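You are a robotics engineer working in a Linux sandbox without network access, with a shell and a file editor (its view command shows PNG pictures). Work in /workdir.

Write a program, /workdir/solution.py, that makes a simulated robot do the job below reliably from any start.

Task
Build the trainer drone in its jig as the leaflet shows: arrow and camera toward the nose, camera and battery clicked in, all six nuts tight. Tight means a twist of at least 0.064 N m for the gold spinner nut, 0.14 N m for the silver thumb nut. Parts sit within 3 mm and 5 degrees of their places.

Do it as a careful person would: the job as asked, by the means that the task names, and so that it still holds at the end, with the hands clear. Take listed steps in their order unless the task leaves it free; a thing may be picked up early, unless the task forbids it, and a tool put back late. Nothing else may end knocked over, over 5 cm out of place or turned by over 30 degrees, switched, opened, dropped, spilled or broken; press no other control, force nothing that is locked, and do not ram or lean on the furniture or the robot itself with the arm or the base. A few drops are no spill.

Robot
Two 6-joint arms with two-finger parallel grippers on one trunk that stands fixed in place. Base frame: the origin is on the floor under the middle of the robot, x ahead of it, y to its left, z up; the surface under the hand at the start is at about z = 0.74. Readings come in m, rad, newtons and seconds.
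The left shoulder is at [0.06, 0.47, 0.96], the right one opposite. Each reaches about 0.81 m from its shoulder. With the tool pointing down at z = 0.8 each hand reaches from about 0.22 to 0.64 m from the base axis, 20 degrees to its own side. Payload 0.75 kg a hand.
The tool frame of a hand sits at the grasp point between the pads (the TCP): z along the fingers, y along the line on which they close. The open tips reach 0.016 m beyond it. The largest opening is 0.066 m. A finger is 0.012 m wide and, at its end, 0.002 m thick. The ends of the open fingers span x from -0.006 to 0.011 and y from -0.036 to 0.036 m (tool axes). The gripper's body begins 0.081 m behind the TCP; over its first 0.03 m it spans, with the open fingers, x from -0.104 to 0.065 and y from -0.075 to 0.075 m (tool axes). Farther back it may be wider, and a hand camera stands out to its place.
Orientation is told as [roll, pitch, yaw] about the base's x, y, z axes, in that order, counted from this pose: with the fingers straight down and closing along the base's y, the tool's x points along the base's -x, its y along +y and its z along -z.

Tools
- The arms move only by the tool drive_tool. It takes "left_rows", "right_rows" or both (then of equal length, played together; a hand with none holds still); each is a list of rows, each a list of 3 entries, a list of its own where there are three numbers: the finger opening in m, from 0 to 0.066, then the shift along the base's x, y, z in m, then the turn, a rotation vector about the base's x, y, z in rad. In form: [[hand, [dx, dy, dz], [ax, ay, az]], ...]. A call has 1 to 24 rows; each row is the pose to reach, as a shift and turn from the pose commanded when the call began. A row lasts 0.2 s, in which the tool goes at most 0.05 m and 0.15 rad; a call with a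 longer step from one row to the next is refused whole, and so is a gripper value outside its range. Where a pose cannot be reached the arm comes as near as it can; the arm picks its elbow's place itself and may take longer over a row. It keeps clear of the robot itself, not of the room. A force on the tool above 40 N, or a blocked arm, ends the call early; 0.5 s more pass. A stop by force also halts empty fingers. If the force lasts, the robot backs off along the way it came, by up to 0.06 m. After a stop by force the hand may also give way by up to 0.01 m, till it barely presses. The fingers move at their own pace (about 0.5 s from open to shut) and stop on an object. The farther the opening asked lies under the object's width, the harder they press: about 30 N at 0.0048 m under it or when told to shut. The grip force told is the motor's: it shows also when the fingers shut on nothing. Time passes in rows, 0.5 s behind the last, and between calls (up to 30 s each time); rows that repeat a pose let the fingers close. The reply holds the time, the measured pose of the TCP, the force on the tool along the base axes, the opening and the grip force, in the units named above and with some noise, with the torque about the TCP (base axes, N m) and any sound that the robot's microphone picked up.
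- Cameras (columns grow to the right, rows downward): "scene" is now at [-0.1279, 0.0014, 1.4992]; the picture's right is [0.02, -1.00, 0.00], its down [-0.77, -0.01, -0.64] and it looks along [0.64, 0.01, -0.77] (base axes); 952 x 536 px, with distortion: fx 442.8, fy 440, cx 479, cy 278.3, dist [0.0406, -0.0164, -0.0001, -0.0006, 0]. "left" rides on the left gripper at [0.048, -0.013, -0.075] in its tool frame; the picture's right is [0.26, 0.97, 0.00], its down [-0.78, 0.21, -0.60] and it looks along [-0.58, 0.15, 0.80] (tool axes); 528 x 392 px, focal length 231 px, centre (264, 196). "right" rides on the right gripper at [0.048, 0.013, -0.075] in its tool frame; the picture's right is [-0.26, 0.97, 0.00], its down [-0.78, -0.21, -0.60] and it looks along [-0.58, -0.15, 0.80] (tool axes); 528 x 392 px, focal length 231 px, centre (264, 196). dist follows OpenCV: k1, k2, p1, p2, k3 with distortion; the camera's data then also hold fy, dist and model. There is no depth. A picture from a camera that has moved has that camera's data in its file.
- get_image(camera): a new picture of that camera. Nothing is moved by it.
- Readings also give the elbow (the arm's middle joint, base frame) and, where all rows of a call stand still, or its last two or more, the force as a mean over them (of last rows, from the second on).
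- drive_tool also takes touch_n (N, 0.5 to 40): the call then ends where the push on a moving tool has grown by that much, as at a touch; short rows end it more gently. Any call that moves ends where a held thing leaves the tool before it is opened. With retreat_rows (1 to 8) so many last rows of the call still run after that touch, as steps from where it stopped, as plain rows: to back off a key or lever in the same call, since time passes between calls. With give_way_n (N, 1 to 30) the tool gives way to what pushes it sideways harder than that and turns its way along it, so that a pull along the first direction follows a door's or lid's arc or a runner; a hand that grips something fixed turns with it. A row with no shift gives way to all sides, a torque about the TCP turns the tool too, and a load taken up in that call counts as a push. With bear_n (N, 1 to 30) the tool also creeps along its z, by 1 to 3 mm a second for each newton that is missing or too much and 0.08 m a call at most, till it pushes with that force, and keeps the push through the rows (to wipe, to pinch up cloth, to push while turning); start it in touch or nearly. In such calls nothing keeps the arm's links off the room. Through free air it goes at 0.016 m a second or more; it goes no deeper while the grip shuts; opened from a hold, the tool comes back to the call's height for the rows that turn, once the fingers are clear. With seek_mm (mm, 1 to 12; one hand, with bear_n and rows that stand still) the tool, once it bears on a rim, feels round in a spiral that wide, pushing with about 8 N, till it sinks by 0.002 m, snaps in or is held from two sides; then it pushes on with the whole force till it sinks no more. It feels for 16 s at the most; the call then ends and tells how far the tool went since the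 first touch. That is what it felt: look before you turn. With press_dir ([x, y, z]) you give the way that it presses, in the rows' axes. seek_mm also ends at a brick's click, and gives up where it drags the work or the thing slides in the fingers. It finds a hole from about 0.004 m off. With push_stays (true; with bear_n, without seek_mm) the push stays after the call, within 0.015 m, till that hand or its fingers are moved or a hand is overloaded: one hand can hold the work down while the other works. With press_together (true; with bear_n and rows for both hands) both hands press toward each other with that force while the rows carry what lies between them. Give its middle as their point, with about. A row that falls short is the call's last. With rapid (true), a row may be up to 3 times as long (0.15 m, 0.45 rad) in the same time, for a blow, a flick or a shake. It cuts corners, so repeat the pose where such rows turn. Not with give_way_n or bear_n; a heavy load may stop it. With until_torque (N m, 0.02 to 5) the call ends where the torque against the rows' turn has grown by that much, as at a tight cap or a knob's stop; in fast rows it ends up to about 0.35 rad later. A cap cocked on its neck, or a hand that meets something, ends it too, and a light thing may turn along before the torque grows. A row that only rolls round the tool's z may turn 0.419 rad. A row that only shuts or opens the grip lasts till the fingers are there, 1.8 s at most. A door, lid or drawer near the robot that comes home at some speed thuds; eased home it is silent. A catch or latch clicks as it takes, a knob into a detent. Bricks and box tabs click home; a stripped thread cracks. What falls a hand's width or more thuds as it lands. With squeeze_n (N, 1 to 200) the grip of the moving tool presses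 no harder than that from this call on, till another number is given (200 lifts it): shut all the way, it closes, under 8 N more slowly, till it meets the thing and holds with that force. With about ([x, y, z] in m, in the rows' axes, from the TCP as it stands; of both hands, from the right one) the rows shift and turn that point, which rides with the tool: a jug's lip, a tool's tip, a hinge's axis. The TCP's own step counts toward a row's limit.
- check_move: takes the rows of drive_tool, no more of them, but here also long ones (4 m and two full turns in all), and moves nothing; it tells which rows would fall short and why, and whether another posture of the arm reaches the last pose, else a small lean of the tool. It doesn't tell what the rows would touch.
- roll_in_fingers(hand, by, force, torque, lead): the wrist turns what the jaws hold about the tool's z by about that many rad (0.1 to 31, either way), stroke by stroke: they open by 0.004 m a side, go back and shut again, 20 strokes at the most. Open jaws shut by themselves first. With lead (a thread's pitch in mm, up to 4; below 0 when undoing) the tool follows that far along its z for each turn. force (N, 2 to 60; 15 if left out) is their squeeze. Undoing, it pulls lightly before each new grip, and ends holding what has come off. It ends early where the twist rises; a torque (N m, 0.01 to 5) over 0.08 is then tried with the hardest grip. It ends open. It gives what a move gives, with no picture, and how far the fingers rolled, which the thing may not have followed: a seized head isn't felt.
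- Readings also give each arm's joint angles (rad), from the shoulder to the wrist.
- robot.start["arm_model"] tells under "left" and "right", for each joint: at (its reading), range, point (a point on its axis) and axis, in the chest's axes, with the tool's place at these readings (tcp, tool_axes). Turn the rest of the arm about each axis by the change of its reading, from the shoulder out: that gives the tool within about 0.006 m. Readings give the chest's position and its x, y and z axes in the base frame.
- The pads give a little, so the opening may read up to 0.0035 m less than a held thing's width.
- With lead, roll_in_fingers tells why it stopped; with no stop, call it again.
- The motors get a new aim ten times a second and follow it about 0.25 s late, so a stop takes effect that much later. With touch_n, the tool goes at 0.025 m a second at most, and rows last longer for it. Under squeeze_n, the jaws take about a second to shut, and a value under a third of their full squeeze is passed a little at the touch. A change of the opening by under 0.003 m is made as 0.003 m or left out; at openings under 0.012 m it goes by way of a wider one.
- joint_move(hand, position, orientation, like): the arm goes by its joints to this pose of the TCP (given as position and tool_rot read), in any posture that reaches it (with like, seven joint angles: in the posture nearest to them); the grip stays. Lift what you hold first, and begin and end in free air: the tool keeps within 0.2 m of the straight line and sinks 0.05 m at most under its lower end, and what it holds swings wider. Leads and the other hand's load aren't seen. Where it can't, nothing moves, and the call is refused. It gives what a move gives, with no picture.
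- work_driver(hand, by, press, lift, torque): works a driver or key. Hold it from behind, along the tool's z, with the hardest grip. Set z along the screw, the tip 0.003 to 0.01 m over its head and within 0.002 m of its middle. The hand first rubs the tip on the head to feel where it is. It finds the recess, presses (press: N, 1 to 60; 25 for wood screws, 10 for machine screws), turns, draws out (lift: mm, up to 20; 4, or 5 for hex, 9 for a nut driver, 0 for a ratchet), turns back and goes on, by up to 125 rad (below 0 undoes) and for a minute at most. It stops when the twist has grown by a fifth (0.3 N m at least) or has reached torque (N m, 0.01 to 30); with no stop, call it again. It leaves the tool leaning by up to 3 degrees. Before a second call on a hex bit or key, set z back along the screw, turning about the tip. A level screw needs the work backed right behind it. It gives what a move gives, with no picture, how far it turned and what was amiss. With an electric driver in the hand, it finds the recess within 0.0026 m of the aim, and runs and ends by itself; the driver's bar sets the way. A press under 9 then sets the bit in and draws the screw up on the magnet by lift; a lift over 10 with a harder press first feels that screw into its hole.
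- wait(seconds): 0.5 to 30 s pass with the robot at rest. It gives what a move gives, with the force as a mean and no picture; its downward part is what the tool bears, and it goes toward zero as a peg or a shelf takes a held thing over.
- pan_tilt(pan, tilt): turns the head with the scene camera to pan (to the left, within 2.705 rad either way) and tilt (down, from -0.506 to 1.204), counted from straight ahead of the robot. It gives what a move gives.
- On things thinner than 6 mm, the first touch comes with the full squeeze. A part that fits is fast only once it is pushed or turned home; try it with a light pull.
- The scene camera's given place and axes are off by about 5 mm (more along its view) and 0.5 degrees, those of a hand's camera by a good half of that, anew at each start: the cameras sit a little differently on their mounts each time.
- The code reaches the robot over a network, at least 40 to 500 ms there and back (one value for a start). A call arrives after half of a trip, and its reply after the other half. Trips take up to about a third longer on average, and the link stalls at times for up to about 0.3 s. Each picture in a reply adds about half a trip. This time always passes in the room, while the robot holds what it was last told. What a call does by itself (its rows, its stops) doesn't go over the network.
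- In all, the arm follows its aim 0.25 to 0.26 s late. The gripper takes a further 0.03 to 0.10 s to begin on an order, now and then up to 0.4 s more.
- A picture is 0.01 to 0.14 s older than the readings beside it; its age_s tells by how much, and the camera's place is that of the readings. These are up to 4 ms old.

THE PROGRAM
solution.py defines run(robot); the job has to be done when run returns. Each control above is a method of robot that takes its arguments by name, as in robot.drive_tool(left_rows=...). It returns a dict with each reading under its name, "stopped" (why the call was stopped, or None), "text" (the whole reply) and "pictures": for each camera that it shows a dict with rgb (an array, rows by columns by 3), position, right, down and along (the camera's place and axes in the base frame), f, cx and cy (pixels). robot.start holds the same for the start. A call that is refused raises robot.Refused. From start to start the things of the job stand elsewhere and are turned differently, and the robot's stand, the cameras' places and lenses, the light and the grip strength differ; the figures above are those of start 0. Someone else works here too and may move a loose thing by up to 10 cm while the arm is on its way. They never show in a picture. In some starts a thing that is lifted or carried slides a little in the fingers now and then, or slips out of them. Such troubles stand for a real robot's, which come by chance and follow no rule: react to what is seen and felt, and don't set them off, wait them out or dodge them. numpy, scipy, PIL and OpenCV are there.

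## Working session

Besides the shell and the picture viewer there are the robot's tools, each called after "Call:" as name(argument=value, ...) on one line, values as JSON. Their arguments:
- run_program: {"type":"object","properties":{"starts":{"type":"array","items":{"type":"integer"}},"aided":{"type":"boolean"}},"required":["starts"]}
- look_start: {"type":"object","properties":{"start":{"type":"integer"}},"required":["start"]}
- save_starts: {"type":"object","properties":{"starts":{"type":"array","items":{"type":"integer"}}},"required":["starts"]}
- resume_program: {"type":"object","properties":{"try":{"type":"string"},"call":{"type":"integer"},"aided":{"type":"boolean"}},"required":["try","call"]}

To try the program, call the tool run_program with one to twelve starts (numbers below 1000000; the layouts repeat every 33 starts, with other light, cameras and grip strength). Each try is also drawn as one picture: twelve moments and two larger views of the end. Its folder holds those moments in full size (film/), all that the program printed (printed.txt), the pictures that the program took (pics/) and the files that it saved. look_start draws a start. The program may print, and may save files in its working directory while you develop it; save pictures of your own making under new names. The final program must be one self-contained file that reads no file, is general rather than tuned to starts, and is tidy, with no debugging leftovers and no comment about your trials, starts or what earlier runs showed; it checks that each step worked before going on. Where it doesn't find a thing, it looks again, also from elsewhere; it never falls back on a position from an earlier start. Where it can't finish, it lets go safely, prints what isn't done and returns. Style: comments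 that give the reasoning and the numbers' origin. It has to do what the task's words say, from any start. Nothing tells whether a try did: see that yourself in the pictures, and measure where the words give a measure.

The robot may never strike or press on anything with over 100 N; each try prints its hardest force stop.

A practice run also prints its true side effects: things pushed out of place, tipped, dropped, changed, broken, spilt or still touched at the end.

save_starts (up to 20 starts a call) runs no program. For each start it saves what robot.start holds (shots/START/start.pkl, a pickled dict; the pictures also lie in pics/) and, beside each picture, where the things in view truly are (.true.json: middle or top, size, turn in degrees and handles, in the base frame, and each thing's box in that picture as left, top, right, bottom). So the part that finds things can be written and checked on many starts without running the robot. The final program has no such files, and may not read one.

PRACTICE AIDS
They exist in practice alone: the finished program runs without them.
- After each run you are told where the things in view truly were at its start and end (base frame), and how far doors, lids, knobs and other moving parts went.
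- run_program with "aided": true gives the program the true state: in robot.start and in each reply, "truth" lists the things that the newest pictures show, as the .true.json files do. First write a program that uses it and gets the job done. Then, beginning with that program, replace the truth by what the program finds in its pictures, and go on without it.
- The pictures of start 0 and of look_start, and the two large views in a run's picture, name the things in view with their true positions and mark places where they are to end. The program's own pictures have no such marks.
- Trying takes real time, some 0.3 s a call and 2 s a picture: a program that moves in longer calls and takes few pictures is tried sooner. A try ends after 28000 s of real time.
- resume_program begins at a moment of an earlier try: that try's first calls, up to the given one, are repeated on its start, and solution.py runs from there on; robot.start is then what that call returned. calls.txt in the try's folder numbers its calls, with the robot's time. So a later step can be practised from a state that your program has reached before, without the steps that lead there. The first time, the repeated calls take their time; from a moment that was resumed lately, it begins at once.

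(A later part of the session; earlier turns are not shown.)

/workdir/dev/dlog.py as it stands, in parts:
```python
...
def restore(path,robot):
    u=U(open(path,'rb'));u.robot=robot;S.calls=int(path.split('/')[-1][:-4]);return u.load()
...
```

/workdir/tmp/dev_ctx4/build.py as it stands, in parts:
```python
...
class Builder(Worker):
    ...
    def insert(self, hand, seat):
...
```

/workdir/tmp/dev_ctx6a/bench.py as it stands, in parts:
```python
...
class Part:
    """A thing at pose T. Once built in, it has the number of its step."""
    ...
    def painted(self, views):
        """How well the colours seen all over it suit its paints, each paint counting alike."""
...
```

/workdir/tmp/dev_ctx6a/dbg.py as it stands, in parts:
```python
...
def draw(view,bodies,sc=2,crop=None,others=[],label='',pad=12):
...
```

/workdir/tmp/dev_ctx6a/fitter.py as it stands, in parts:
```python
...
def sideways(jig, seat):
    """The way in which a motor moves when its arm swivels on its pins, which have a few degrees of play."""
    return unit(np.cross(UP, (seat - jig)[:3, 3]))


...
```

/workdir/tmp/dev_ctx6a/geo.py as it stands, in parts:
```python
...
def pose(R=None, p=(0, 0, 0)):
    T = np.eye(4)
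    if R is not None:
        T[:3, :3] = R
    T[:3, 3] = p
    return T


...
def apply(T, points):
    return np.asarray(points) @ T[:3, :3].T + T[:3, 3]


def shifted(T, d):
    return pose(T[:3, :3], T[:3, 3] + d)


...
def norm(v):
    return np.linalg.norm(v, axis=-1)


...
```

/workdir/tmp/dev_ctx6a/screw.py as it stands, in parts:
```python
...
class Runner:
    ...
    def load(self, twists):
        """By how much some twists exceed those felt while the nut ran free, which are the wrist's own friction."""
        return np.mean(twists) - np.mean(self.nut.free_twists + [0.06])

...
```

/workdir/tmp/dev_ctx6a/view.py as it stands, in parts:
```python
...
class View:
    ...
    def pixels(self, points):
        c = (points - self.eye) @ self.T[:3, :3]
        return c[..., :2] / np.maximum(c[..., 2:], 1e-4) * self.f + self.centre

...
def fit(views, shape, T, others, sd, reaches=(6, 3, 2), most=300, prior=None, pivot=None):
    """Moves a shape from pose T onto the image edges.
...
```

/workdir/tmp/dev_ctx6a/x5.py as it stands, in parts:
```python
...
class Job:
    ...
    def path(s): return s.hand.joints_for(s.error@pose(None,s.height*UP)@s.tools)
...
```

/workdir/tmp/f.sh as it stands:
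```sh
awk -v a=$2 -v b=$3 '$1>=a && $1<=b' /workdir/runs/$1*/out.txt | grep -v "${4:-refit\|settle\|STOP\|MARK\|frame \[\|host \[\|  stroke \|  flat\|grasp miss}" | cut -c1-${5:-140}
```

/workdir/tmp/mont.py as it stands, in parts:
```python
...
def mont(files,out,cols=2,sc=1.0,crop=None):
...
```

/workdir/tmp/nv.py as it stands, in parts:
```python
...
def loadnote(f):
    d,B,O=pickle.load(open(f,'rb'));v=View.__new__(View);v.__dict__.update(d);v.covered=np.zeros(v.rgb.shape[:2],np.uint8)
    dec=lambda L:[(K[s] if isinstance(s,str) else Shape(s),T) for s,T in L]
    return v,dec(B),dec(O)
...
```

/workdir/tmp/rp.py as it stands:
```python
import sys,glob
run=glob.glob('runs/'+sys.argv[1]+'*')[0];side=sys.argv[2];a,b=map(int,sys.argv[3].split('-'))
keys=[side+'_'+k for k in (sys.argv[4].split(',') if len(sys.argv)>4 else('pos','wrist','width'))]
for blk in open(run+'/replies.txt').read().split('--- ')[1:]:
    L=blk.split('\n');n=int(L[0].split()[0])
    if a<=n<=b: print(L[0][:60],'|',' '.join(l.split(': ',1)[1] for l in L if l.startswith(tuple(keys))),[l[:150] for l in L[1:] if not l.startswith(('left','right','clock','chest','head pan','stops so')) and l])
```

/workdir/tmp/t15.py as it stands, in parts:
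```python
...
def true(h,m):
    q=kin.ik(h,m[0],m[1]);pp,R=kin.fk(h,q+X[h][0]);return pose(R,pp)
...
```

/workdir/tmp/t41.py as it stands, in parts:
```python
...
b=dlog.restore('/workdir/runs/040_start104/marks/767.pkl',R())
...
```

View /workdir/tmp/m.png

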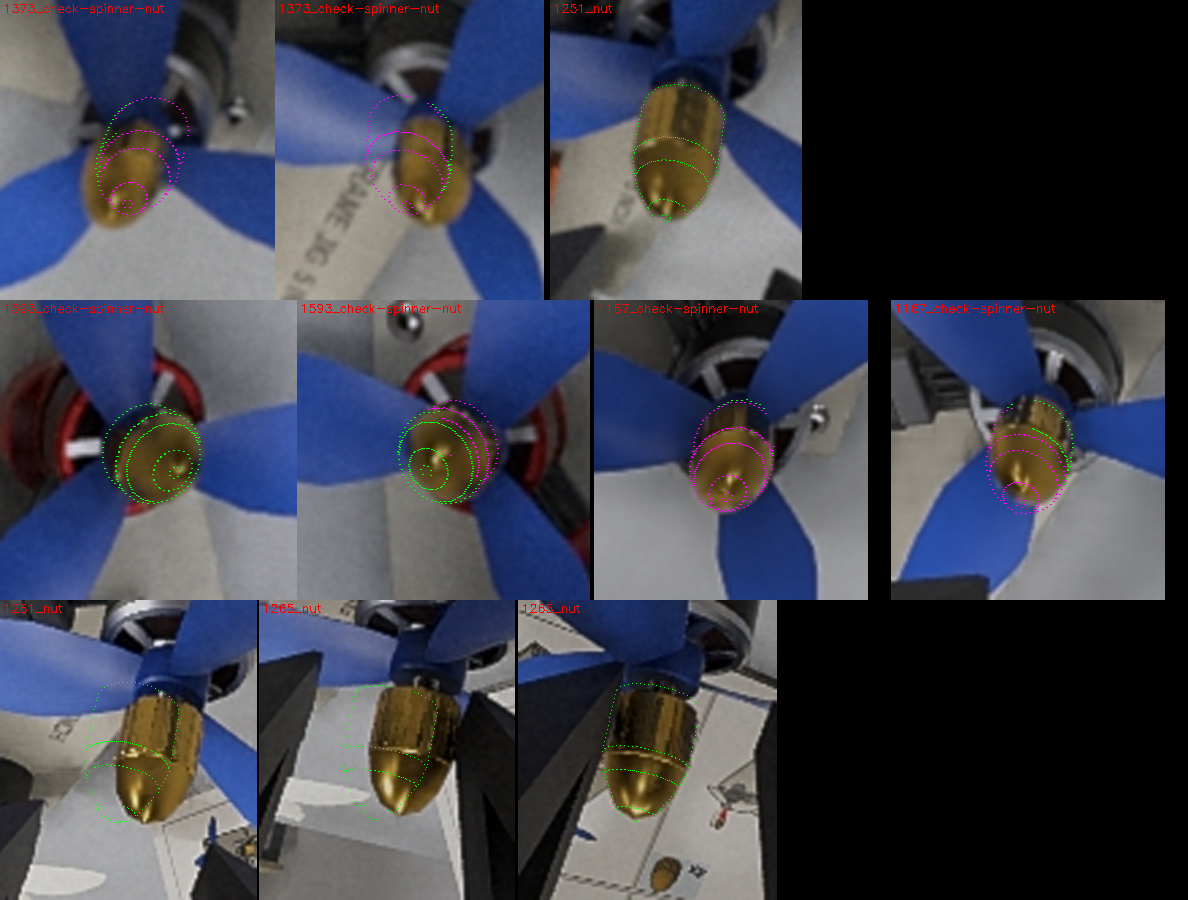

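```bash
cd /workdir; python tmp/t41.py; cat > tmp/t42.py <<'E'
import sys,glob,re;sys.path.insert(0,'/workdir/dev');sys.path.insert(0,'/workdir/tmp')
from build import *
from nv import loadnote
import dlog,collections
np.set_printoptions(precision=2,suppress=True,linewidth=200)
G=collections.defaultdict(list)
for f in sorted(glob.glob('/workdir/runs/040_start10[2346]/notes/*nut.pkl')):
    n=f.split('/')[-1]
    if n.endswith('_nut.pkl') or 'check-spinner' in n: G[f.split('/')[3][-3:],n[:4],n[10:15]].append(f)
for k,F in G.items():
    N=[loadnote(f) for f in F]
    if N[0][1][0][0] is not SPINNER.shape: continue
    V=[n[0] for n in N];T0=N[0][1][0][1];O=N[0][2]
    jig=O[0][1];w=sideways(jig,T0)
    R=[]
    for a in(0,3,-3,6,-6):
        T,m,_=fit(V,SPINNER.shape,shifted(T0,a*MM*w),O,np.r_[.8*MM+1.5*MM*abs(w[:2]),2*MM,.003,.003,.001],(5,3,2))
        R.append((m,Part(SPINNER,T).painted(V),(T-T0)[:3,3]@w*1e3))
    R=np.array(R);b=R[(R[:,0]+R[:,1]).argmax()]
    if abs(b[2])>1 or b[0]<.4 or b[1]<.5: print(k,'first',R[0],'best',b,'others',R[abs(R[:,2]-b[2])>2][:,:2].max(0,initial=0))
E
python tmp/t42.py
```

```text
0.455 0 9 ['l+40/112', 'r+36/ 24', 'r+36/ 24', 'l+52/ 32', 'l+52/ 28', 'r-40/ 40', 'l+52/ 36']
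0.455 0 10 ['l+04/128', 'l+44/ 60', 'l+44/ 52', 'l+36/ 64', 'r+36/ 56', 'l-24/ 64', 'r+00/ 52']
0.455 -0.15 9 ['r+00/128', 'r+08/ 32', 'r+08/ 32', 'r-16/ 48', 'r-16/ 44', 'r-20/ 48', 'r+16/ 56']
0.455 -0.15 10 ['r+00/128', 'r+08/ 36', 'r+08/ 32', 'r-16/ 48', 'r-16/ 44', 'r+20/ 64', 'r-16/ 60']
0.505 0 9 ['r+44/ 88', 'r+36/  8', 'r+36/  8', 'l+52/ 24', 'l+52/ 20', 'l-44/ 32', 'l+52/ 28']
0.505 0 10 ['l+32/128', 'l+44/ 52', 'l-44/ 48', 'r+36/ 52', 'r-36/ 48', 'r-32/ 56', 'l-36/ 60']
0.505 -0.15 9 ['r+12/128', 'r+08/ 24', 'r+08/ 24', 'r+16/ 44', 'r+12/ 40', 'r+24/ 48', 'r+16/ 56']
0.505 -0.15 10 ['r+00/128', 'r+08/ 36', 'r+08/ 32', 'r-28/ 56', 'r-28/ 52', 'r+20/ 64', 'r-08/ 56']
0.555 0 9 ['r+48/ 56', '   --   ', '   --   ', 'l+52/  8', 'l+52/  8', 'l-44/ 20', 'l+52/ 12']
0.555 0 10 ['r+36/112', 'l-44/ 40', 'l+48/ 40', 'r+40/ 44', 'l-40/ 44', 'r-36/ 48', 'r-36/ 48']
0.555 -0.15 9 ['r+32/120', 'r+28/ 28', 'r+32/ 28', 'r+28/ 28', 'r+32/ 28', 'r+36/ 52', 'r+32/ 36']
0.555 -0.15 10 ['r+00/128', 'r+32/ 40', 'r+32/ 40', 'r-28/ 56', 'r-28/ 56', 'r+20/ 64', 'r+28/ 64']
('102', '1373', 'check') first [0.2  0.4  0.34] best [ 0.52  0.59 -4.59] others [0.2 0.4]
('102', '1424', 'nut.p') first [0.09 0.03 0.08] best [ 0.1   0.03 -5.04] others [0.09 0.03]
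('103', '1261', 'nut.p') first [ 0.26  0.41 -0.12] best [ 0.53  0.68 -7.98] others [0.27 0.44]
('103', '1265', 'nut.p') first [0.42 0.5  0.17] best [ 0.47  0.49 -6.06] others [0.42 0.53]
('103', '1403', 'check') first [0.39 0.61 0.82] best [0.4  0.6  1.29] others [0.39 0.58]
('103', '1600', 'nut.p') first [ 0.2   0.05 -0.12] best [ 0.23  0.05 -6.58] others [0.2  0.06]
('103', '1604', 'nut.p') first [0.15 0.05 0.13] best [ 0.17  0.05 -6.57] others [0.16 0.05]
('104', '1167', 'check') first [0.33 0.57 0.16] best [0.35 0.56 0.04] others [0.25 0.49]
('104', '1183', 'check') first [0.31 0.59 0.18] best [0.31 0.59 0.18] others [0.19 0.5 ]
('104', '1473', 'nut.p') first [ 0.33  0.48 -0.33] best [ 0.33  0.48 -0.33] others [0.18 0.28]
('104', '1477', 'nut.p') first [ 0.32  0.46 -0.01] best [ 0.32  0.46 -0.01] others [0.21 0.41]
('104', '1496', 'nut.p') first [0.26 0.43 0.06] best [0.26 0.43 0.06] others [0.19 0.36]
('104', '1515', 'nut.p') first [ 0.3   0.46 -0.02] best [ 0.3   0.46 -0.02] others [0.18 0.39]
('104', '1526', 'nut.p') first [0.27 0.46 0.01] best [0.27 0.46 0.01] others [0.19 0.35]
('104', '1566', 'nut.p') first [ 0.33  0.45 -0.02] best [ 0.33  0.45 -0.02] others [0.19 0.29]
('104', '1570', 'nut.p') first [0.33 0.46 0.  ] best [0.33 0.46 0.  ] others [0.23 0.39]
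('104', '1584', 'nut.p') first [0.3  0.44 0.12] best [0.3  0.44 0.12] others [0.21 0.39]
('104', '1593', 'check') first [ 0.32  0.49 -0.68] best [ 0.32  0.49 -0.68] others [0.18 0.4 ]
('104', '1595', 'nut.p') first [0.37 0.52 0.45] best [0.38 0.53 0.71] others [0.23 0.46]
('104', '1599', 'nut.p') first [ 0.34  0.45 -0.03] best [ 0.34  0.45 -0.03] others [0.17 0.36]
('104', '1615', 'check') first [0.25 0.51 0.44] best [0.25 0.51 0.47] others [0.15 0.42]
('106', '1263', 'check') first [ 0.4   0.66 -0.03] best [ 0.4   0.66 -0.03] others [0.18 0.41]
('106', '1515', 'nut.p') first [0.39 0.51 0.25] best [0.39 0.51 0.25] others [0.23 0.41]
('106', '1519', 'nut.p') first [ 0.39  0.51 -0.  ] best [ 0.39  0.51 -0.  ] others [0.28 0.48]
('106', '1538', 'nut.p') first [0.37 0.52 0.  ] best [0.37 0.52 0.  ] others [0.19 0.46]
('106', '1557', 'nut.p') first [0.34 0.51 0.  ] best [0.34 0.51 0.  ] others [0.19 0.44]
('106', '1568', 'nut.p') first [0.37 0.5  0.01] best [0.37 0.5  0.01] others [0.22 0.46]
('106', '1579', 'nut.p') first [ 0.36  0.5  -0.01] best [ 0.36  0.5  -0.01] others [0.19 0.47]
('106', '1590', 'nut.p') first [0.35 0.52 0.  ] best [0.35 0.52 0.  ] others [0.22 0.48]
('106', '1599', 'check') first [ 0.26  0.55 -0.04] best [ 0.26  0.55 -0.04] others [0.22 0.45]
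```

```bash
cd /workdir; ls shots | tr '\n' ' '; python - <<'E'
import json,glob
o=[]
for d in sorted(glob.glob('/workdir/shots/*')):
    f=glob.glob(d+'/pics/*scene.true.json')
    if not f: continue
    t=json.load(open(f[0]));t=t if isinstance(t,list) else t.get('things',t)
    j=[x for x in t if 'jig' in x['name']]
    o.append((d.split('/')[-1],[ (x.get('centre') or x.get('top'))[:2] for x in j][:1],[x.get('yaw') for x in j][:1]))
print(o)
E
```

```text
0 1 10 11 12 13 14 15 16 17 18 19 2 20 21 22 23 24 25 26 27 28 29 3 30 31 32 4 5 6 7 8 9 [('0', [], []), ('1', [], []), ('10', [], []), ('11', [], []), ('12', [], []), ('13', [], []), ('14', [], []), ('15', [], []), ('16', [], []), ('17', [], []), ('18', [], []), ('19', [], []), ('2', [], []), ('20', [], []), ('21', [], []), ('22', [], []), ('23', [], []), ('24', [], []), ('25', [], []), ('26', [], []), ('27', [], []), ('28', [], []), ('29', [], []), ('3', [], []), ('30', [], []), ('31', [], []), ('32', [], []), ('4', [], []), ('5', [], []), ('6', [], []), ('7', [], []), ('8', [], []), ('9', [], [])]
```

```bash
cd /workdir; for a in "101 316 326" "103 405 415" "102 464 474" "102 505 514" "105 228 238"; do set -- $a; echo == $1; bash tmp/f.sh 040_start$1 $2 $3 "refit\|settle\|MARK\|frame \[\|host \[\|  flat\|STOP" 150 | tail -9; done
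```

```text
== 101
 316 in hand [-0.6 -0.2 1.0 | -0.0 -0.1 -0.0] 0.62 20.80
 316 seen [-1.   0.6  3.1]
 317 bear 12 [424.057 -96.536 799.598] [-7.3 -5.5 16.2]
 318 bear 16 [424.26  -96.549 799.596] [-10.8  -9.   19.3]
 319 bear 20 [424.557 -96.474 799.478] [-12.1  -9.8  24.1]
 320 bear 24 [424.867 -96.09  799.279] [-13.5  -9.5  29.1]
 321 TROUBLE the right hand was stopped: stopped in row 7 (right hand): the force on the tool passed its limit at 40 N (the readings are from after th
== 103
 405 peck 0 [0. 0.] [0.2 1.4 1.5]
 406 in hand [0.1 0.1 -0.9 | 0.1 -0.1 -0.1] 0.56 21.00
 406 seen [-0.1  1.4  1.6]
 407 bear 12 [422.161 -48.149 799.104] [ -9.6 -11.   15.5]
 408 bear 16 [422.367 -48.14  799.018] [-10.9 -12.8  19.5]
 409 bear 20 [422.561 -48.024 798.82 ] [-10.5 -11.3  23.7]
 410 bear 24 [422.861 -47.814 798.625] [-14.  -14.7  28.7]
 411 TROUBLE the right hand was stopped: stopped in row 6 (right hand): the force on the tool passed its limit at 40 N (the readings are from after th
 415 in hand [0.2 -0.2 -1.1 | -0.1 0.0 -1.4] 0.58 20.60
== 102
 464 peck 5 [-0.5  1. ] [ 1.4 -3.5  8.4  1.5 -3.6  8.4]
 465 peck 6 [1.  0.5] [ 2.  -3.4  8.4  1.9 -3.3  8.4]
 466 peck 7 [-1.  -0.5] [ 0.4 -5.1  8.4  0.3 -5.   8.3]
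 467 in hand [0.2 0.0 -0.5 | 0.0 -0.5 -0.5] 0.51 36.90
 467 seen [ 0.3 -5.1  8.1  0.3 -5.1  8.3]
 468 peck 8 [-1.  1.] [ 0.2 -4.2  8.5 -0.  -3.9  8.4]
 469 peck 9 [1.25 0.75] [ 1.4 -3.6  8.3  1.3 -3.5  8.2]
 470 peck 10 [0.25 1.75] [ 2.8 -3.8  8.3  2.7 -3.7  8.2]
 471 TROUBLE the left hand was stopped: stopped in row 4 (left hand): the force on the tool passed its limit at 40 N (the readings are from after the 
== 102
 505 peck 5 [-0.5  1. ] [-0.1 -4.   8.3 -0.3 -3.9  8.3]
 506 peck 6 [1.  0.5] [ 3.8 -1.4  8.4  3.8 -1.3  8.4]
 507 peck 7 [-1.25  0.  ] [ 2.9 -0.8  8.6  2.9 -0.8  8.2]
 508 in hand [-0.4 0.0 -0.7 | -0.1 -0.3 -0.5] 0.50 36.90
 508 seen [ 3.3 -1.   8.5  3.3 -0.9  8.3]
 509 peck 8 [0.25 1.5 ] [ 4.9 -1.1  8.3  4.7 -1.   8. ]
 510 peck 9 [-0.75 -1.  ] [ 4.2 -1.6  8.6  4.2 -1.6  8.4]
 511 TROUBLE the left hand was stopped: stopped in row 4 (left hand): the force on the tool passed its limit at 40 N (the readings are from after the 
== 105
 230 grasp miss [-0.4 -0.1 0.9 | -0.1 0.1 0.1]
 231 closed 26.50 of 27.00 [-0.6 -0.1 0.9 | -0.3 0.2 0.1]
 233 in hand [-0.6 0.2 -0.2 | -0.0 0.1 0.1] 0.63 26.50
 233    slid [-0.5 0.2 -0.4 | 0.0 0.1 0.1] 0.64
 233    slid [-0.5 0.2 -0.3 | 0.0 0.3 0.1] 0.64
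 234 TROUBLE the right hand was stopped: stopped in row 16 (right hand): the force on the tool passed its limit at 40 N (the readings are from after t
```

```bash
cd /workdir; for r in 101 102 103 104 105 106 107 108; do echo == $r; awk '/move camera.*True/{p=1} /PLACED camera/{p=0} p' runs/040_start$r/out.txt | grep "move\|peck\|seen\|bear\|SOUND\|down\|TROUBLE" | cut -c1-110 | sed 's/move camera//;s/hold/h/' | awk '/peck/{k=$0;next} /seen/{print k}1' | cut -c1-105; done | head -120
```

```text
== 101
 300  right 0.15 True [429.9 -97.9 766.3 | -0.1 -0.1 -0.1] h [ 0.  0. 17.] lean 11.98
 315 peck 1 [-0.5  0. ] [-0.4  0.6  3.3]
 316 seen [-1.   0.6  3.1]
 317 bear 12 [424.057 -96.536 799.598] [-7.3 -5.5 16.2]
 318 bear 16 [424.26  -96.549 799.596] [-10.8  -9.   19.3]
 319 bear 20 [424.557 -96.474 799.478] [-12.1  -9.8  24.1]
 320 bear 24 [424.867 -96.09  799.279] [-13.5  -9.5  29.1]
 321 TROUBLE the right hand was stopped: stopped in row 7 (right hand): the force on the tool passed its 
 328 set down [-0.7 -0.2 -1.1 | -0.2 -0.3 -0.0]
 334  right 0.15 True [429.9 -97.9 766.3 | -0.1 -0.1 -0.1] h [ 0.  0. 17.] lean 6.02
 349 peck 0 [0. 0.] [-0.2  0.   0.6]
 350 seen [ 0.1 -0.1  0.6]
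 351 bear 12 [434.955 -96.874 796.73 ] [-10.6 -11.9  15.2]
 352 bear 16 [435.357 -96.779 796.527] [-7.3 -9.4 19.7]
 353 SOUND heard: snap
 353 bear 20 [434.96  -97.076 795.83 ] [-4.  -4.8 22.7]
 354 bear 1 [434.245 -97.571 795.919] [0.8 0.3 7.6]
 354 down [0.5 0.0 -0.3 | 0.1 -0.3 -0.2]
== 102
 317  right 0.23 True [434.1 7.0 766.2 | -0.1 -0.1 0.2] h [ 0.  0. 17.] lean 17.98
 335 peck 3 [ 1.25 -0.5 ] [0.1 0.4 4.7]
 336 seen [0.3 0.1 5.4]
 340 peck 7 [-1.25  1.25] [-0.8  0.7  5. ]
 341 seen [-0.8  0.5  4.7]
 345 peck 11 [ 1.75 -1.5 ] [ 1.9 -0.5  5. ]
 346 seen [ 2.  -0.6  5.6]
 350 peck 15 [-2. -2.] [-2.  -0.2  1.3]
 351 seen [-2.1 -0.2  1.4]
 352 SOUND heard: snap
 352 bear 12 [427.126   6.095 795.306] [-4.5 -4.9 15.7]
 353 bear 1 [427.044   5.794 795.386] [ 0.  -0.5  7. ]
 353 down [-1.0 -0.3 -0.2 | 0.1 -0.5 0.5]
== 103
 391  right 0.15 True [428.3 -50.2 766.2 | -0.0 -0.1 -0.0] h [ 0.  0. 17.] lean 12.04
 405 peck 0 [0. 0.] [0.2 1.4 1.5]
 406 seen [-0.1  1.4  1.6]
 407 bear 12 [422.161 -48.149 799.104] [ -9.6 -11.   15.5]
 408 bear 16 [422.367 -48.14  799.018] [-10.9 -12.8  19.5]
 409 bear 20 [422.561 -48.024 798.82 ] [-10.5 -11.3  23.7]
 410 bear 24 [422.861 -47.814 798.625] [-14.  -14.7  28.7]
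 411 TROUBLE the right hand was stopped: stopped in row 6 (right hand): the force on the tool passed its 
 416 set down [1.1 0.7 -3.1 | 0.0 -0.2 0.2]
 422  right 0.23 True [428.3 -50.2 766.2 | -0.0 -0.1 -0.0] h [ 0.  0. 17.] lean 0.01
 437 peck 1 [-0.25 -0.25] [-0.8  1.   1.1]
 438 seen [-0.1  0.8  1.4]
 439 bear 12 [431.744 -48.76  795.573] [ 0.8  1.7 16. ]
 440 SOUND heard: snap
 440 bear 16 [433.019 -49.233 794.577] [-3.8 -3.3 20.8]
 441 bear 1 [432.827 -49.542 794.88 ] [-0.8 -0.3  7.6]
 441 down [1.2 0.1 0.2 | 0.6 0.2 -0.2]
== 104
 315  left 0.15 True [378.1 0.7 766.2 | -0.0 -0.0 0.0] h [ 0.  0. 17.] lean 11.94
 331 peck 3 [-0.75 -0.5 ] [ 2.7 -1.1  3.5]
 332 seen [ 2.8 -1.5  3.1]
 333 SOUND heard: snap
 333 bear 12 [373.526  -1.04  795.497] [ 0.9 -0.5 15.4]
 334 bear 1 [373.054  -0.624 795.699] [-0.9  3.3  7.6]
 334 down [2.7 -1.4 2.3 | -0.7 0.1 0.3]
== 105
 418  right 0.44 True [479.4 -3.3 766.2 | -0.1 -0.0 -0.3] h [ 0.  0. 17.] lean 29.96
 432 peck 0 [0. 0.] [1.  1.3 1.9]
 433 seen [1.5 1.3 1.5]
 434 bear 12 [471.946  -1.579 794.504] [-9.1 -6.  15.8]
 435 bear 16 [471.954  -1.478 794.307] [-11.5 -11.2  19.4]
 436 SOUND heard: snap
 436 bear 20 [472.066  -1.578 793.324] [-13.8 -11.5  23.5]
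 437 bear 1 [471.652  -1.882 793.722] [2.2 7.  8.2]
 437 down [1.3 1.4 0.1 | 0.3 -0.7 -0.1]
== 106
 339  right 0.14 True [427.7 -149.2 766.3 | -0.0 -0.0 -0.2] h [ 0.  0. 17.] lean 11.93
 353 peck 0 [0. 0.] [1.3 0.8 3.1]
 354 seen [2.7 0.7 4.1]
 357 peck 3 [-0.5   0.75] [2.7 1.3 4. ]
 358 seen [1.5 0.8 2.9]
 359 bear 12 [ 424.348 -147.726  797.497] [ 0.2  0.2 15.5]
 360 SOUND heard: snap
 360 bear 16 [ 424.462 -148.04   796.398] [-5.5 -6.8 17.3]
 361 bear 1 [ 423.391 -148.389  796.718] [-0.9 -1.7  7.8]
 361 down [1.2 0.6 1.9 | -0.0 1.0 0.6]
== 107
 390  right 0.18 True [437.8 2.4 766.2 | -0.1 -0.1 0.1] h [ 0.  0. 17.] lean 18.03
 403 peck 0 [0. 0.] [1.2 1.6 1.7]
 404 seen [1.2 1.6 2.2]
 405 SOUND heard: snap
 405 bear 12 [430.436   5.17  794.214] [-4.3 -6.3 15. ]
 406 bear 1 [430.36    4.948 794.299] [-6.2 -9.1  5.7]
 406 down [1.5 1.8 1.5 | 0.7 -0.6 -0.2]
== 108
 435  left 0.19 True [375.8 1.1 766.2 | -0.0 -0.0 0.1] h [ 0.  0. 17.] lean 5.99
 447 peck 0 [0. 0.] [ 0.2 -1.5  2.1]
 448 seen [-0.8 -1.4  2.1]
 449 bear 12 [371.181  -1.661 795.941] [-3.7  3.6 14.2]
 450 SOUND heard: snap
 450 bear 16 [371.495  -1.746 794.928] [-7.2  8.2 20.2]
 451 bear 1 [370.769  -0.951 795.04 ] [-2.2  2.8  7.4]
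 451 down [-1.2 -2.0 0.9 | -0.3 2.2 -1.0]
```

```bash
cd /workdir; bash tmp/f.sh 040_start102 445 520 "refit\|settle\|MARK\|  flat\|STOP\|in hand\|slid" 130 | head -64; python tmp/rp.py 040_start102 left 455-471 pos,wrist
```

```text
 445 inspect autopilot board [-0.2 0.8 0.4 | 0.6 -0.3 0.0] 0.54 foot -0.35 tilt 1.13 at [0.35  0.392 0.748]
 445    arrow [0.66  0.486 0.572 0.472]
 445 move autopilot board left 1.79 True [509.1 7.1 773.9 | -0.0 -0.1 0.1] hold [0.  0.  8.5] lean 30.02
 450 grasp miss [-0.6 -0.3 -0.7 | 0.1 0.2 0.0]
 451 closed 36.90 of 37.10 [-0.5 -0.2 -0.9 | 0.1 0.2 -0.1]
 455 frame [-2.1 -1.6 -0.7 | 0.1 -0.3 0.4] 0.48 4324.14
 455 host [0.6 0.1 0.2 | 0.1 -0.0 0.4] 0.59 684.01
 457 frame [-1.6 -1.5 -0.7 | 0.1 -0.2 0.3] 0.46 4136.62
 457 host [0.8 0.2 0.2 | 0.0 0.0 0.6] 0.55 674.41
 458 peck 0 [0. 0.] [ 2.6 -2.2  8.6  2.6 -2.2  8.4]
 459 peck 1 [0. 0.] [ 2.3 -2.1  8.6  2.2 -2.   8.4]
 460 peck 2 [-0.25  0.25] [ 0.2 -3.3  8.3  0.1 -3.3  8.2]
 461 peck 3 [0.5  0.75] [ 2.3 -3.5  8.7  2.3 -3.4  8.5]
 462 frame [-2.3 -1.0 -1.0 | -0.1 -0.5 0.2] 0.49 4157.81
 462 host [0.1 -0.2 0.0 | 0.0 0.0 0.1] 0.53 697.13
 462 seen [ 2.  -4.1  9.1  2.4 -4.5  9. ]
 463 peck 4 [-1.   -0.25] [ 3.4 -4.4  8.5  3.3 -4.3  8.3]
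 464 peck 5 [-0.5  1. ] [ 1.4 -3.5  8.4  1.5 -3.6  8.4]
 465 peck 6 [1.  0.5] [ 2.  -3.4  8.4  1.9 -3.3  8.4]
 466 peck 7 [-1.  -0.5] [ 0.4 -5.1  8.4  0.3 -5.   8.3]
 467 frame [-2.2 -1.0 -1.0 | -0.1 -0.3 0.2] 0.49 4127.45
 467 host [0.2 -0.2 0.1 | 0.0 0.0 0.2] 0.53 718.85
 467 seen [ 0.3 -5.1  8.1  0.3 -5.1  8.3]
 468 peck 8 [-1.  1.] [ 0.2 -4.2  8.5 -0.  -3.9  8.4]
 469 peck 9 [1.25 0.75] [ 1.4 -3.6  8.3  1.3 -3.5  8.2]
 470 peck 10 [0.25 1.75] [ 2.8 -3.8  8.3  2.7 -3.7  8.2]
 471 TROUBLE the left hand was stopped: stopped in row 4 (left hand): the force on the tool passed its limit at 40 N (the readings
 477 set down [0.6 0.2 -0.6 | -0.2 0.0 -0.1]
 484 inspect autopilot board [0.8 2.2 0.0 | -0.6 0.5 0.2] 0.56 foot -0.28 tilt 0.77 at [0.452 0.168 0.748]
 484    arrow [0.686 0.466 0.588 0.479]
 484 move autopilot board left 2.12 True [509.1 7.1 773.9 | -0.0 -0.1 0.1] hold [0.  0.  8.5] lean 29.93
 489 grasp miss [0.5 0.3 0.9 | 0.1 0.1 0.1]
 490 closed 36.90 of 37.10 [0.4 1.3 0.8 | -0.1 0.2 -0.2]
 496 frame [-2.3 -1.2 -0.8 | 0.0 -0.5 0.3] 0.49 4299.12
 496 host [0.6 -0.2 0.2 | 0.0 -0.0 0.1] 0.57 617.13
 498 frame [-2.2 -1.0 -0.7 | -0.1 -0.3 0.1] 0.49 4174.17
 498 host [0.3 -0.1 0.1 | 0.0 -0.0 0.2] 0.55 709.95
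 499 peck 0 [0. 0.] [ 2.4 -2.7  8.4  2.3 -2.6  8.4]
 500 peck 1 [0. 0.] [ 2.4 -2.7  8.3  2.3 -2.7  8.4]
 501 peck 2 [-0.25  0.25] [ 2.5 -3.   8.3  2.6 -3.1  8.3]
 502 peck 3 [0.5 0.5] [ 2.  -3.9  8.1  1.9 -3.8  8.2]
 503 frame [-2.2 -1.2 -1.0 | -0.2 -0.4 0.2] 0.50 4434.43
 503 host [0.2 -0.2 0.1 | 0.0 -0.0 0.1] 0.54 714.51
 503 seen [ 1.8 -3.8  8.3  1.8 -3.7  8.5]
 504 peck 4 [-0.75 -0.5 ] [-0.4 -5.2  8.6 -0.5 -5.1  8.7]
 505 peck 5 [-0.5  1. ] [-0.1 -4.   8.3 -0.3 -3.9  8.3]
 506 peck 6 [1.  0.5] [ 3.8 -1.4  8.4  3.8 -1.3  8.4]
 507 peck 7 [-1.25  0.  ] [ 2.9 -0.8  8.6  2.9 -0.8  8.2]
 508 frame [-2.3 -1.0 -0.9 | -0.1 -0.4 0.1] 0.49 4448.88
 508 host [0.4 -0.1 0.1 | 0.0 -0.0 0.2] 0.54 728.60
 508 seen [ 3.3 -1.   8.5  3.3 -0.9  8.3]
 509 peck 8 [0.25 1.5 ] [ 4.9 -1.1  8.3  4.7 -1.   8. ]
 510 peck 9 [-0.75 -1.  ] [ 4.2 -1.6  8.6  4.2 -1.6  8.4]
 511 TROUBLE the left hand was stopped: stopped in row 4 (left hand): the force on the tool passed its limit at 40 N (the readings
 517 set down [0.4 0.5 -0.6 | 0.5 -0.0 -0.3]
456 drive_tool {} | [0.4921, -0.0011, 0.8054] [-16.6, 24.5, 3.4] []
458 drive_tool {} | [0.4949, -0.002, 0.7993] [-8.0, 11.2, 6.6] []
459 drive_tool {} | [0.4946, -0.0018, 0.7993] [-4.0, 7.2, 7.1] []
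460 drive_tool {} | [0.4925, -0.0031, 0.7991] [-7.3, 9.0, 9.4] []
461 drive_tool {} | [0.4946, -0.0031, 0.7994] [3.7, -9.1, 9.1] []
463 drive_tool {} | [0.4957, -0.0029, 0.7987] [12.6, -18.7, 8.7] []
464 drive_tool {} | [0.4939, -0.0021, 0.7988] [-4.3, 1.8, 8.0] []
465 drive_tool {} | [0.4944, -0.0019, 0.7989] [-4.8, 4.4, 7.9] []
466 drive_tool {} | [0.4927, -0.0035, 0.7987] [-13.5, 19.9, 7.2] []
468 drive_tool {} | [0.4924, -0.0024, 0.7989] [-12.0, 12.9, 7.9] []
469 drive_tool {} | [0.4937, -0.002, 0.7987] [-15.2, 20.6, 8.0] []
470 drive_tool {} | [0.495, -0.0021, 0.7986] [6.0, -11.3, 9.0] []
471 drive_tool {} | [0.4936, -0.0016, 0.8004] [2.9, -2.9, -1.5] ['stopped in row 4 (left hand): the force on the tool passed its limit at 40 N (the readings are from after the stop); the commanded pose is now the mea']
```

```bash
cd /workdir; for r in 101 102 103 104 105 106 107 108; do echo "== $r"; grep "TROUBLE" runs/040_start$r/out.txt | sed 's/TROUBLE the//; s/hand was stopped: stopped in row [0-9]* ([a-z ]*)://; s/; the commanded.*//; s/(the readings.*//; s/the force on the tool passed its limit at//' | cut -c1-60 | tr '\n' ';'; echo; done; grep -h "MARK step" runs/040_start104/out.txt | awk '{printf "%s:%s ", $NF, $1}'; grep -h "bottom plate" runs/040*/truth.txt | head -0; for r in 101 102 103 104 105 106 107 108; do tail -1 runs/040_start$r/truth.txt | grep -o "clamp plate[^;]*"; done
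```

```text
== 101
 321  right   40 N ; 615  right  the held thing left the tool; 646  right  the held thing left the tool; 656  right  the held thing left the tool; 675  right  the held thing left the tool; 718  right  the held thing left the tool; 730  right  the held thing left the tool; 749  right  the held thing left the tool; 768  right  the held thing left the tool; 823  right  the held thing left the tool;
== 102
 471  left   40 N ; 511  left   40 N ; 735 TROUBLE no hand gets at the thumb nut ; 773  thumb nut cannot be brought there as it is held ;1424  spinner nut is not where it should be ;1447 TROUBLE no hand gets at the spinner nut ;1463 TROUBLE no hand gets at the spinner nut ;1479 TROUBLE no hand gets at the spinner nut ;1495 TROUBLE no hand gets at the spinner nut ;1520 TROUBLE no hand gets at the spinner nut ;
== 103
 115  grey motor arm has moved ; 122  grey motor arm is not where it should be ; 411  right   40 N ; 755  thumb nut gives way ; 765  right  the held thing left the tool; 776  right  the held thing left the tool; 790  right  the held thing left the tool;1031  right  the held thing left the tool;1246  left  the held thing left the tool;1604  spinner nut is not where it should be ;
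== 104
1042  spinner nut does not go in ;1533  spinner nut gives way ;
== 105
 234  right   40 N ; 354  clamp plate does not go in ; 453  autopilot board has moved ; 460  autopilot board is not where it should be ; 587  right   40 N ; 636  right   40 N ; 772  right  the held thing left the tool; 789  right  the held thing left the tool; 811  right  the held thing left the tool; 824  right  the held thing left the tool;
== 106
 163  grey motor arm is not where it should be ; 175  grey motor arm is not where it should be ; 740  blue propeller cannot be brought there as it is held ;1344  spinner nut does not go in ;
== 107
 264  red motor arm does not sit right ; 277  red motor arm does not sit right ; 680  left  the held thing left the tool; 690  left  the held thing left the tool; 704  left  the held thing left the tool; 715  left  the held thing left the tool; 728  left  the held thing left the tool; 742  left  the held thing left the tool; 752  left  the held thing left the tool; 762  left  the held thing left the tool;
== 108
 113  grey motor arm is not where it should be ; 261  grey motor arm does not go in ; 668  left  the arm was blocked (hand on something outside); 673  thumb nut is not where it should be ; 767 TROUBLE no hand gets at the thumb nut ; 773 TROUBLE no hand gets at the thumb nut ; 779 TROUBLE no hand gets at the thumb nut ; 785 TROUBLE no hand gets at the thumb nut ; 791 TROUBLE no hand gets at the thumb nut ; 797 TROUBLE no hand gets at the thumb nut ;
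0:79 1:107 2:156 3:184 4:213 5:240 6:267 7:341 8:371 9:398 10:496 11:767 12:800 13:836 14:895 15:933 16:975 17:1183 18:1322 19:1444 clamp plate [0.505, -0.099, 0.787] z[0.772, 0.803] y-90.0 t0
clamp plate [0.504, 0.001, 0.787] z[0.772, 0.803] y-90.0 t0
clamp plate [0.506, -0.05, 0.787] z[0.772, 0.803] y-90.0 t0
clamp plate [0.455, 0.0, 0.787] z[0.772, 0.803] y90.0 t0
clamp plate [0.555, 0.0, 0.788] z[0.771, 0.805] y-90.0 t1
clamp plate [0.505, -0.15, 0.787] z[0.772, 0.803] y90.0 t0
clamp plate [0.505, -0.001, 0.788] z[0.771, 0.804] y-90.0 t1
clamp plate [0.617, 0.216, 0.765] z[0.748, 0.781] y154.0 t1
```

```bash
cd /workdir; for r in 104 106 102 101; do echo == $r; awk '/stroke (left|right)/{printf "\n%s %s %s lean %s: ", $1,$3,$4,$6} /  stroke (24|30|17|23)/{n=split($0,a,"]"); split(a[3],b," "); printf "%s/%.1f/%s ", $3, b[1], b[4]} /tighten/{printf "[%s] ", $3}' runs/040_start$r/out.txt | grep "/" | cut -c1-700; done
```

```text
== 104
521 left 128.00 lean -4.00: 24/17.9/0.22 24/18.2/0.16 24/17.8/0.15 [-0.09] 30/17.6/0.15 30/17.6/0.14 24/17.8/0.16 24/18.3/0.59 24/18.6/0.75 [0.52] 30/17.6/0.09 30/17.6/0.17 24/18.5/1.15 24/18.8/0.28 [-0.51] 30/17.6/0.04 30/17.6/0.11 24/18.8/0.36 24/18.8/0.20 24/18.5/0.84 [-0.17] 30/17.6/0.15 30/17.6/0.12 24/18.6/0.43 24/18.5/0.79 [-0.68] 30/17.5/-0.03 30/17.5/0.06 
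642 left 112.00 lean -36.00: 24/18.8/0.06 24/18.9/0.01 24/18.9/0.01 24/19.0/0.13 [0.46] 24/19.0/0.08 24/18.8/0.19 24/18.9/0.13 24/18.3/0.26 [-0.21] 30/18.8/0.04 30/18.8/0.14 24/18.2/-0.03 24/18.2/-0.01 24/18.2/-0.07 24/18.1/-0.11 [0.02] 30/18.8/0.23 30/18.6/0.08 24/18.1/-0.01 24/18.1/-0.15 24/18.3/-0.00 24/18.1/0.02 [-0.14] 30/18.8/0.17 30/18.8/0.14 
713 left 128.00 lean -4.00: 24/18.5/1.25 24/18.8/0.02 24/18.8/0.04 [0.48] 24/18.8/0.04 24/18.8/0.53 24/18.8/0.11 [-0.98] 30/17.6/0.02 30/17.6/0.05 24/18.5/1.19 24/18.8/0.07 24/18.8/0.40 [0.01] 30/17.6/0.06 30/17.6/0.04 24/18.6/0.57 24/18.5/0.74 [-0.06] 30/17.6/0.10 30/17.6/0.13 
1094 left 128.00 lean -32.00: 17/12.7/-0.01 17/13.0/0.04 17/12.6/0.18 [0.67] 17/12.6/0.00 17/12.6/0.04 17/12.6/0.02 [-0.04] 23/12.6/0.10 23/12.6/0.20 
1228 right 128.00 lean -32.00: 17/13.2/0.11 17/13.2/0.06 17/13.2/0.12 [-0.11] 23/12.7/-0.05 23/12.7/-0.01 17/13.2/0.15 17/13.2/0.14 [-0.19] 23/12.7/0.13 23/12.7/-0.07 17/13.2/0.05 17/13.2/0.14 17/13.2/0.13 [0.21] 23/12.7/-0.04 23/12.7/-0.06 
1352 left 128.00 lean 0.00: 17/13.0/0.03 17/13.2/-0.00 17/13.0/0.13 [0.29] 23/12.5/0.06 23/12.5/0.04 17/13.0/-0.03 17/13.2/-0.00 17/13.2/0.03 [0.37] 23/12.6/-0.00 23/12.6/0.11 17/13.2/0.04 17/13.2/0.02 17/13.2/0.01 [-0.37] 23/12.6/0.08 23/12.6/0.02 
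1468 right 100.00 lean 28.00: 17/12.6/0.02 17/12.6/-0.08 17/12.6/0.00 17/12.6/-0.05 [1.67] 17/12.6/-0.05 17/12.6/-0.03 17/13.0/0.08 
1561 right 100.00 lean 28.00: 17/12.7/0.02 17/12.6/0.03 17/12.6/0.06 17/12.6/0.04 [0.12] 23/12.5/0.15 23/12.5/0.21 
== 106
517 right 128.00 lean 0.00: 24/19.1/0.10 24/18.9/0.13 24/17.9/-0.02 [1.05] 24/17.7/0.14 24/19.1/0.20 24/17.7/0.19 [0.37] 30/17.7/0.36 30/18.6/0.15 
584 right 128.00 lean -12.00: 24/18.6/0.07 24/17.9/0.20 24/18.9/0.05 [0.60] 24/17.9/0.09 24/18.6/0.02 24/18.9/0.03 [0.35] 30/17.7/-0.07 30/17.7/-0.06 24/18.9/0.09 24/18.9/0.00 24/18.9/0.09 [0.02] 30/17.7/-0.08 30/17.7/-0.04 24/18.9/0.06 24/18.9/0.07 24/18.9/0.06 [-0.30] 30/17.7/-0.05 30/17.7/-0.08 
639 right 128.00 lean 0.00: 24/19.1/0.17 24/18.9/0.23 24/19.1/0.17 [-0.20] 30/18.6/0.13 30/18.6/0.20 24/18.9/0.20 24/18.9/0.16 24/18.9/0.21 [-0.09] 30/18.9/0.15 30/18.9/0.23 24/18.9/0.28 24/18.9/0.32 [0.04] 30/18.9/0.25 30/18.9/0.24 
1010 right 80.00 lean -32.00: 17/12.9/-0.03 17/13.1/-0.02 17/12.6/-0.03 17/12.6/-0.01 17/12.9/-0.05 [0.89] 17/13.1/-0.01 17/13.1/0.04 17/12.6/0.06 17/12.6/-0.01 17/12.6/0.01 [0.71] 17/12.6/-0.07 17/12.6/-0.01 17/12.6/0.00 17/12.6/-0.01 17/12.6/-0.04 [-0.04] 23/12.4/0.05 23/12.4/0.01 17/12.9/-0.00 17/12.9/0.03 17/12.9/-0.02 17/12.9/-0.04 17/12.9/-0.01 [0.19] 23/12.4/0.10 23/12.4/0.06 
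1196 right 128.00 lean -4.00: 17/13.1/0.05 17/12.9/0.17 17/12.6/0.13 [0.50] 23/12.9/0.16 23/12.9/0.15 
1386 right 76.00 lean 0.00: 17/13.1/0.06 17/12.6/0.08 17/13.1/0.06 17/13.1/0.05 17/12.6/0.08 [1.05] 17/13.1/0.05 17/13.1/0.07 17/12.6/0.11 17/13.1/0.10 17/12.6/0.09 [1.39] 17/12.6/0.04 17/12.6/0.02 17/12.6/0.04 17/12.6/0.09 17/12.9/0.10 [-0.37] 23/12.6/0.19 23/12.4/0.21 
1513 right 100.00 lean 0.00: 17/12.6/0.11 17/12.6/0.04 17/12.6/-0.00 17/13.1/0.19 [0.78] 17/13.1/0.13 17/13.1/0.08 17/13.1/0.16 17/13.1/0.17 [0.04] 23/12.9/0.24 23/12.9/0.26 
== 102
805 left 128.00 lean -28.00: 24/17.9/0.01 24/19.0/0.04 24/19.0/0.21 [0.66] 24/18.6/0.23 24/18.6/0.23 [0.06] 30/17.9/0.16 30/17.5/0.06 24/18.6/0.07 24/19.0/0.04 24/19.0/0.06 [-0.12] 30/17.9/-0.17 30/18.2/-0.11 24/19.0/0.16 24/19.0/0.10 24/19.0/0.10 [0.08] 30/18.6/-0.04 30/18.6/-0.07 
902 left 88.00 lean -44.00: 24/17.9/-0.03 24/17.9/0.07 24/17.9/0.10 24/17.9/0.14 24/17.9/0.16 [1.14] 24/18.6/0.30 24/17.9/0.25 [-0.39] 30/18.6/0.08 30/17.9/0.11 24/19.0/0.06 24/19.0/-0.02 24/19.0/-0.03 24/19.0/0.11 24/19.0/0.08 [0.25] 30/18.2/-0.17 30/18.2/-0.19 24/19.0/0.02 24/19.0/0.02 24/19.0/0.04 24/19.0/0.02 24/19.0/0.03 [-0.12] 30/18.2/-0.13 30/18.2/-0.07 
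970 left 128.00 lean -28.00: 24/19.0/0.24 24/19.0/0.18 [-0.26] 30/18.6/0.02 30/18.6/-0.03 24/19.0/0.12 24/19.0/0.15 24/19.0/0.07 [0.19] 30/18.6/0.01 30/18.6/-0.06 24/19.0/0.16 24/19.0/0.13 24/19.0/0.19 [-0.20] 30/18.6/0.01 30/18.6/-0.00 
1248 left 84.00 lean -36.00: 17/12.9/0.03 17/12.9/-0.08 17/12.5/0.08 17/12.5/-0.05 17/12.5/-0.14 [0.32] 23/12.5/-0.07 23/12.5/-0.02 17/12.9/-0.02 17/12.9/-0.03 17/12.9/-0.05 17/12.9/-0.04 17/12.9/-0.06 [0.05] 23/12.5/-0.05 23/12.5/-0.04 17/12.9/-0.04 17/12.9/0.13 17/12.9/-0.05 17/12.9/-0.11 17/12.9/0.10 [0.30] 23/12.5/-0.08 23/12.5/-0.08 
== 101
535 right 128.00 lean 0.00: 24/18.8/0.00 24/19.1/0.08 24/17.8/0.15 [0.37] 30/18.2/0.13 30/18.2/0.32 
594 right 128.00 lean -36.00: 24/17.8/0.30 24/18.2/0.21 24/17.8/0.24 [0.52] 24/18.5/0.07 24/18.8/0.23 
618 right 128.00 lean -36.00: 24/19.1/0.18 24/19.1/0.19 24/19.1/0.25 [-0.24] 30/18.5/0.09 30/18.8/-0.00 
659 right 128.00 lean -36.00: 24/18.8/0.26 24/19.1/0.21 24/18.8/0.29 [0.28] 
678 right 128.00 lean -36.00: 24/18.8/0.24 24/18.8/0.24 [0.22] 30/18.8/0.01 30/18.8/-0.01 24/18.8/0.29 24/18.8/0.28 [-0.03] 30/18.8/0.01 30/18.5/-0.01 24/18.8/0.30 24/18.8/0.22 24/18.8/0.32 [-0.26] 30/18.5/0.04 
721 right 128.00 lean -36.00: 24/18.8/0.21 
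733 right 128.00 lean -36.00: 24/18.8/0.28 24/18.8/0.25 [-0.45] 30/18.5/-0.12 
752 right 128.00 lean -36.00: 24/18.8/0.28 24/18.8/0.26 [-0.24] 30/18.8/0.01 
771 right 128.00 lean -36.00: 24/18.8/0.28 24/18.8/0.30 [-0.22] 30/18.8/0.02 30/18.8/0.06 24/18.8/0.29 24/18.8/0.26 [-0.11] 30/18.8/0.04 30/18.5/-0.02 24/18.8/0.22 24/18.8/0.17 24/18.8/0.32 [-0.22] 30/18.8/0.07 
```

```bash
cd /workdir; cat > tmp/t43.py <<'E'
import sys,glob,re;sys.path.insert(0,'/workdir/dev');sys.path.insert(0,'/workdir/tmp')
from build import *
from nv import loadnote
from dbg import draw,mont
import dlog
np.set_printoptions(precision=2,suppress=True,linewidth=200)
class R: pass
ims=[]
for run in sorted(glob.glob('/workdir/runs/040_start10[2346]'))+['/workdir/runs/038_start0']:
    L=open(run+'/out.txt').read().split('\n');final=False
    for l in L:
        if ' move ' in l: final='spinner' in l and 'True' in l
        if final and 'MARK held' in l:
            c=int(l.split()[0]);b=dlog.restore(f'{run}/marks/{c}.pkl',R());h=[h for h in b.hands if h.load][0]
            Rn=h.T[:3,:3].T;T0=pose(Rn,PAD-Rn@(0,0,6.5*MM))
            F=[f for f in sorted(glob.glob(run+'/notes/*held-spinner*')) if c<=int(f.split('/')[-1][:4])<=c+6][:3]
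            out=[]
            for i,f in enumerate(F):
                v,B,O=loadnote(f)
                sd=np.array([1.0*MM,.3*MM,.7*MM,.005,.008,.015])
                Q=[Part(SPINNER,*fit([v],SPINNER.shape,shifted(T0,(x*MM,0,0)),O,sd,(4,3,2),200,pivot=apply(inv(T0),PAD))[:2]) for x in(0,2,-2,4,-4)]
                a=max(Q,key=lambda p:p.match);c2=max(Q,key=lambda p:p.match+p.painted([v]))
                w=lambda p:(h.T[:3,:3]@(p.T-T0)[:3,3]*1e3)
                out.append(f'{(a.T-T0)[:3,3]*1e3} {a.match:.2f}'+('' if norm((a.T-c2.T)[:3,3])<.5*MM else f' C{(c2.T-T0)[:3,3]*1e3}'))
                if i==1:
                    uv=v.pixels(apply(T0,SPINNER.shape.middle)).astype(int);ims.append(draw(v,[c2.body],200,np.r_[uv-35,uv+35],O,f'{run[-3:]} {c}'))
            print(run[-3:],c,*out,sep=' | ')
mont(ims,'/workdir/tmp/m.png',7)
E
python tmp/t43.py
```

```text
102 | 1239 | [-5.45 -0.04  0.27] 0.31 C[4.65 0.02 0.27] | [-1.25 -0.08  0.54] 0.22 | [-5.12 -0.06  0.09] 0.28 C[-1.06 -0.01  0.13]
102 | 1412 | [-1.61 -0.02  0.06] 0.24 | [-2.32  0.13  0.07] 0.25 | [-2.48  0.13 -0.17] 0.29
103 | 1209 | [-4.3  -0.27 -0.22] 0.32 C[ 0.29 -0.14  0.09] | [ 0.48  0.19 -0.43] 0.32 | [0.41 0.1  0.02] 0.34
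103 | 1440 | [-5.52  0.13 -0.58] 0.28 C[-1.82  0.05  0.36] | [-1.73 -0.03  0.14] 0.24 | [0.59 0.07 0.21] 0.25
103 | 1582 | [-4.69 -0.09 -0.82] 0.29 C[-1.05 -0.12 -0.37] | [ 4.93 -0.04  0.19] 0.33 | [4.61 0.06 0.34] 0.33
104 | 1006 | [-4.8   0.03 -0.13] 0.27 C[-0.28  0.09  0.28] | [ 4.85 -0.   -0.38] 0.30 | [ 0.    0.22 -0.08] 0.28 C[2.82 0.07 0.73]
104 | 1066 | [-5.21  0.17 -0.02] 0.40 | [-5.52 -0.02 -0.56] 0.34 C[-0.61  0.16 -0.23] | [-0.47  0.09 -0.3 ] 0.28
104 | 1219 | [-5.27 -0.12  0.06] 0.43 | [-0.87 -0.19  0.22] 0.39 | [-0.93 -0.2   0.39] 0.38
104 | 1338 | [-0.48  0.27 -0.15] 0.22 C[ 0.69  0.08 -0.25] | [-5.38  0.26 -0.27] 0.36 C[-0.38 -0.08 -0.34] | [-5.1   0.23 -0.54] 0.33 C[ 2.05 -0.32  0.32]
104 | 1458 | [ 1.15 -0.07 -0.04] 0.44 | [-2.32 -0.04 -0.77] 0.43 C[ 1.41 -0.27  0.35] | [ 1.13 -0.06  0.52] 0.42
106 | 993 | [-4.63  0.15 -0.04] 0.21 C[5.28 0.18 0.65] | [-4.29  0.3   0.31] 0.32 C[-0.46  0.02  0.15] | [-4.19  0.04  0.32] 0.30 C[-0.53 -0.03 -0.24]
106 | 1169 | [-5.53  0.18 -0.16] 0.25 C[5.46 0.36 0.74] | [-1.06  0.01 -0.38] 0.24 | [-1.26 -0.03 -0.26] 0.24
106 | 1303 | [-5.41  0.16 -0.75] 0.33 C[-1.33 -0.06  0.25] | [ 4.61 -0.09  0.45] 0.30 | [3.81 0.46 0.05] 0.25
106 | 1377 | [ 1.11  0.13 -0.8 ] 0.55 | [ 0.67  0.06 -0.29] 0.50 | [ 0.81  0.07 -0.43] 0.51
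106 | 1503 | [-0.59 -0.12 -0.16] 0.26 | [-0.55 -0.12  0.02] 0.30 | [-0.47  0.05 -0.52] 0.29
rt0 | 943 | [-2.68 -0.07 -0.27] 0.29 | [5.2  0.26 0.11] 0.23 C[-2.56  0.02  0.08] | [-2.73 -0.04  0.17] 0.23
rt0 | 1136 | [-4.33  0.21 -0.12] 0.35 C[ 4.62 -0.06 -0.02] | [-0.18  0.16  0.11] 0.28 | [-0.31  0.05  0.05] 0.27
rt0 | 1192 | [-1.63  0.21  0.21] 0.35 | [-1.44 -0.19 -0.06] 0.28 | [-1.77  0.09  0.68] 0.31
rt0 | 1289 | [-1.28  0.11  0.  ] 0.33 | [-1.42 -0.19  0.37] 0.36 | [-1.48 -0.13  0.55] 0.37
rt0 | 1528 | [-5.27 -0.02 -0.18] 0.26 C[-1.13 -0.15 -0.05] | [-1.29 -0.12 -0.27] 0.26 | [-5.5  -0.07 -0.59] 0.30 C[-1.6   0.05  0.04]
```

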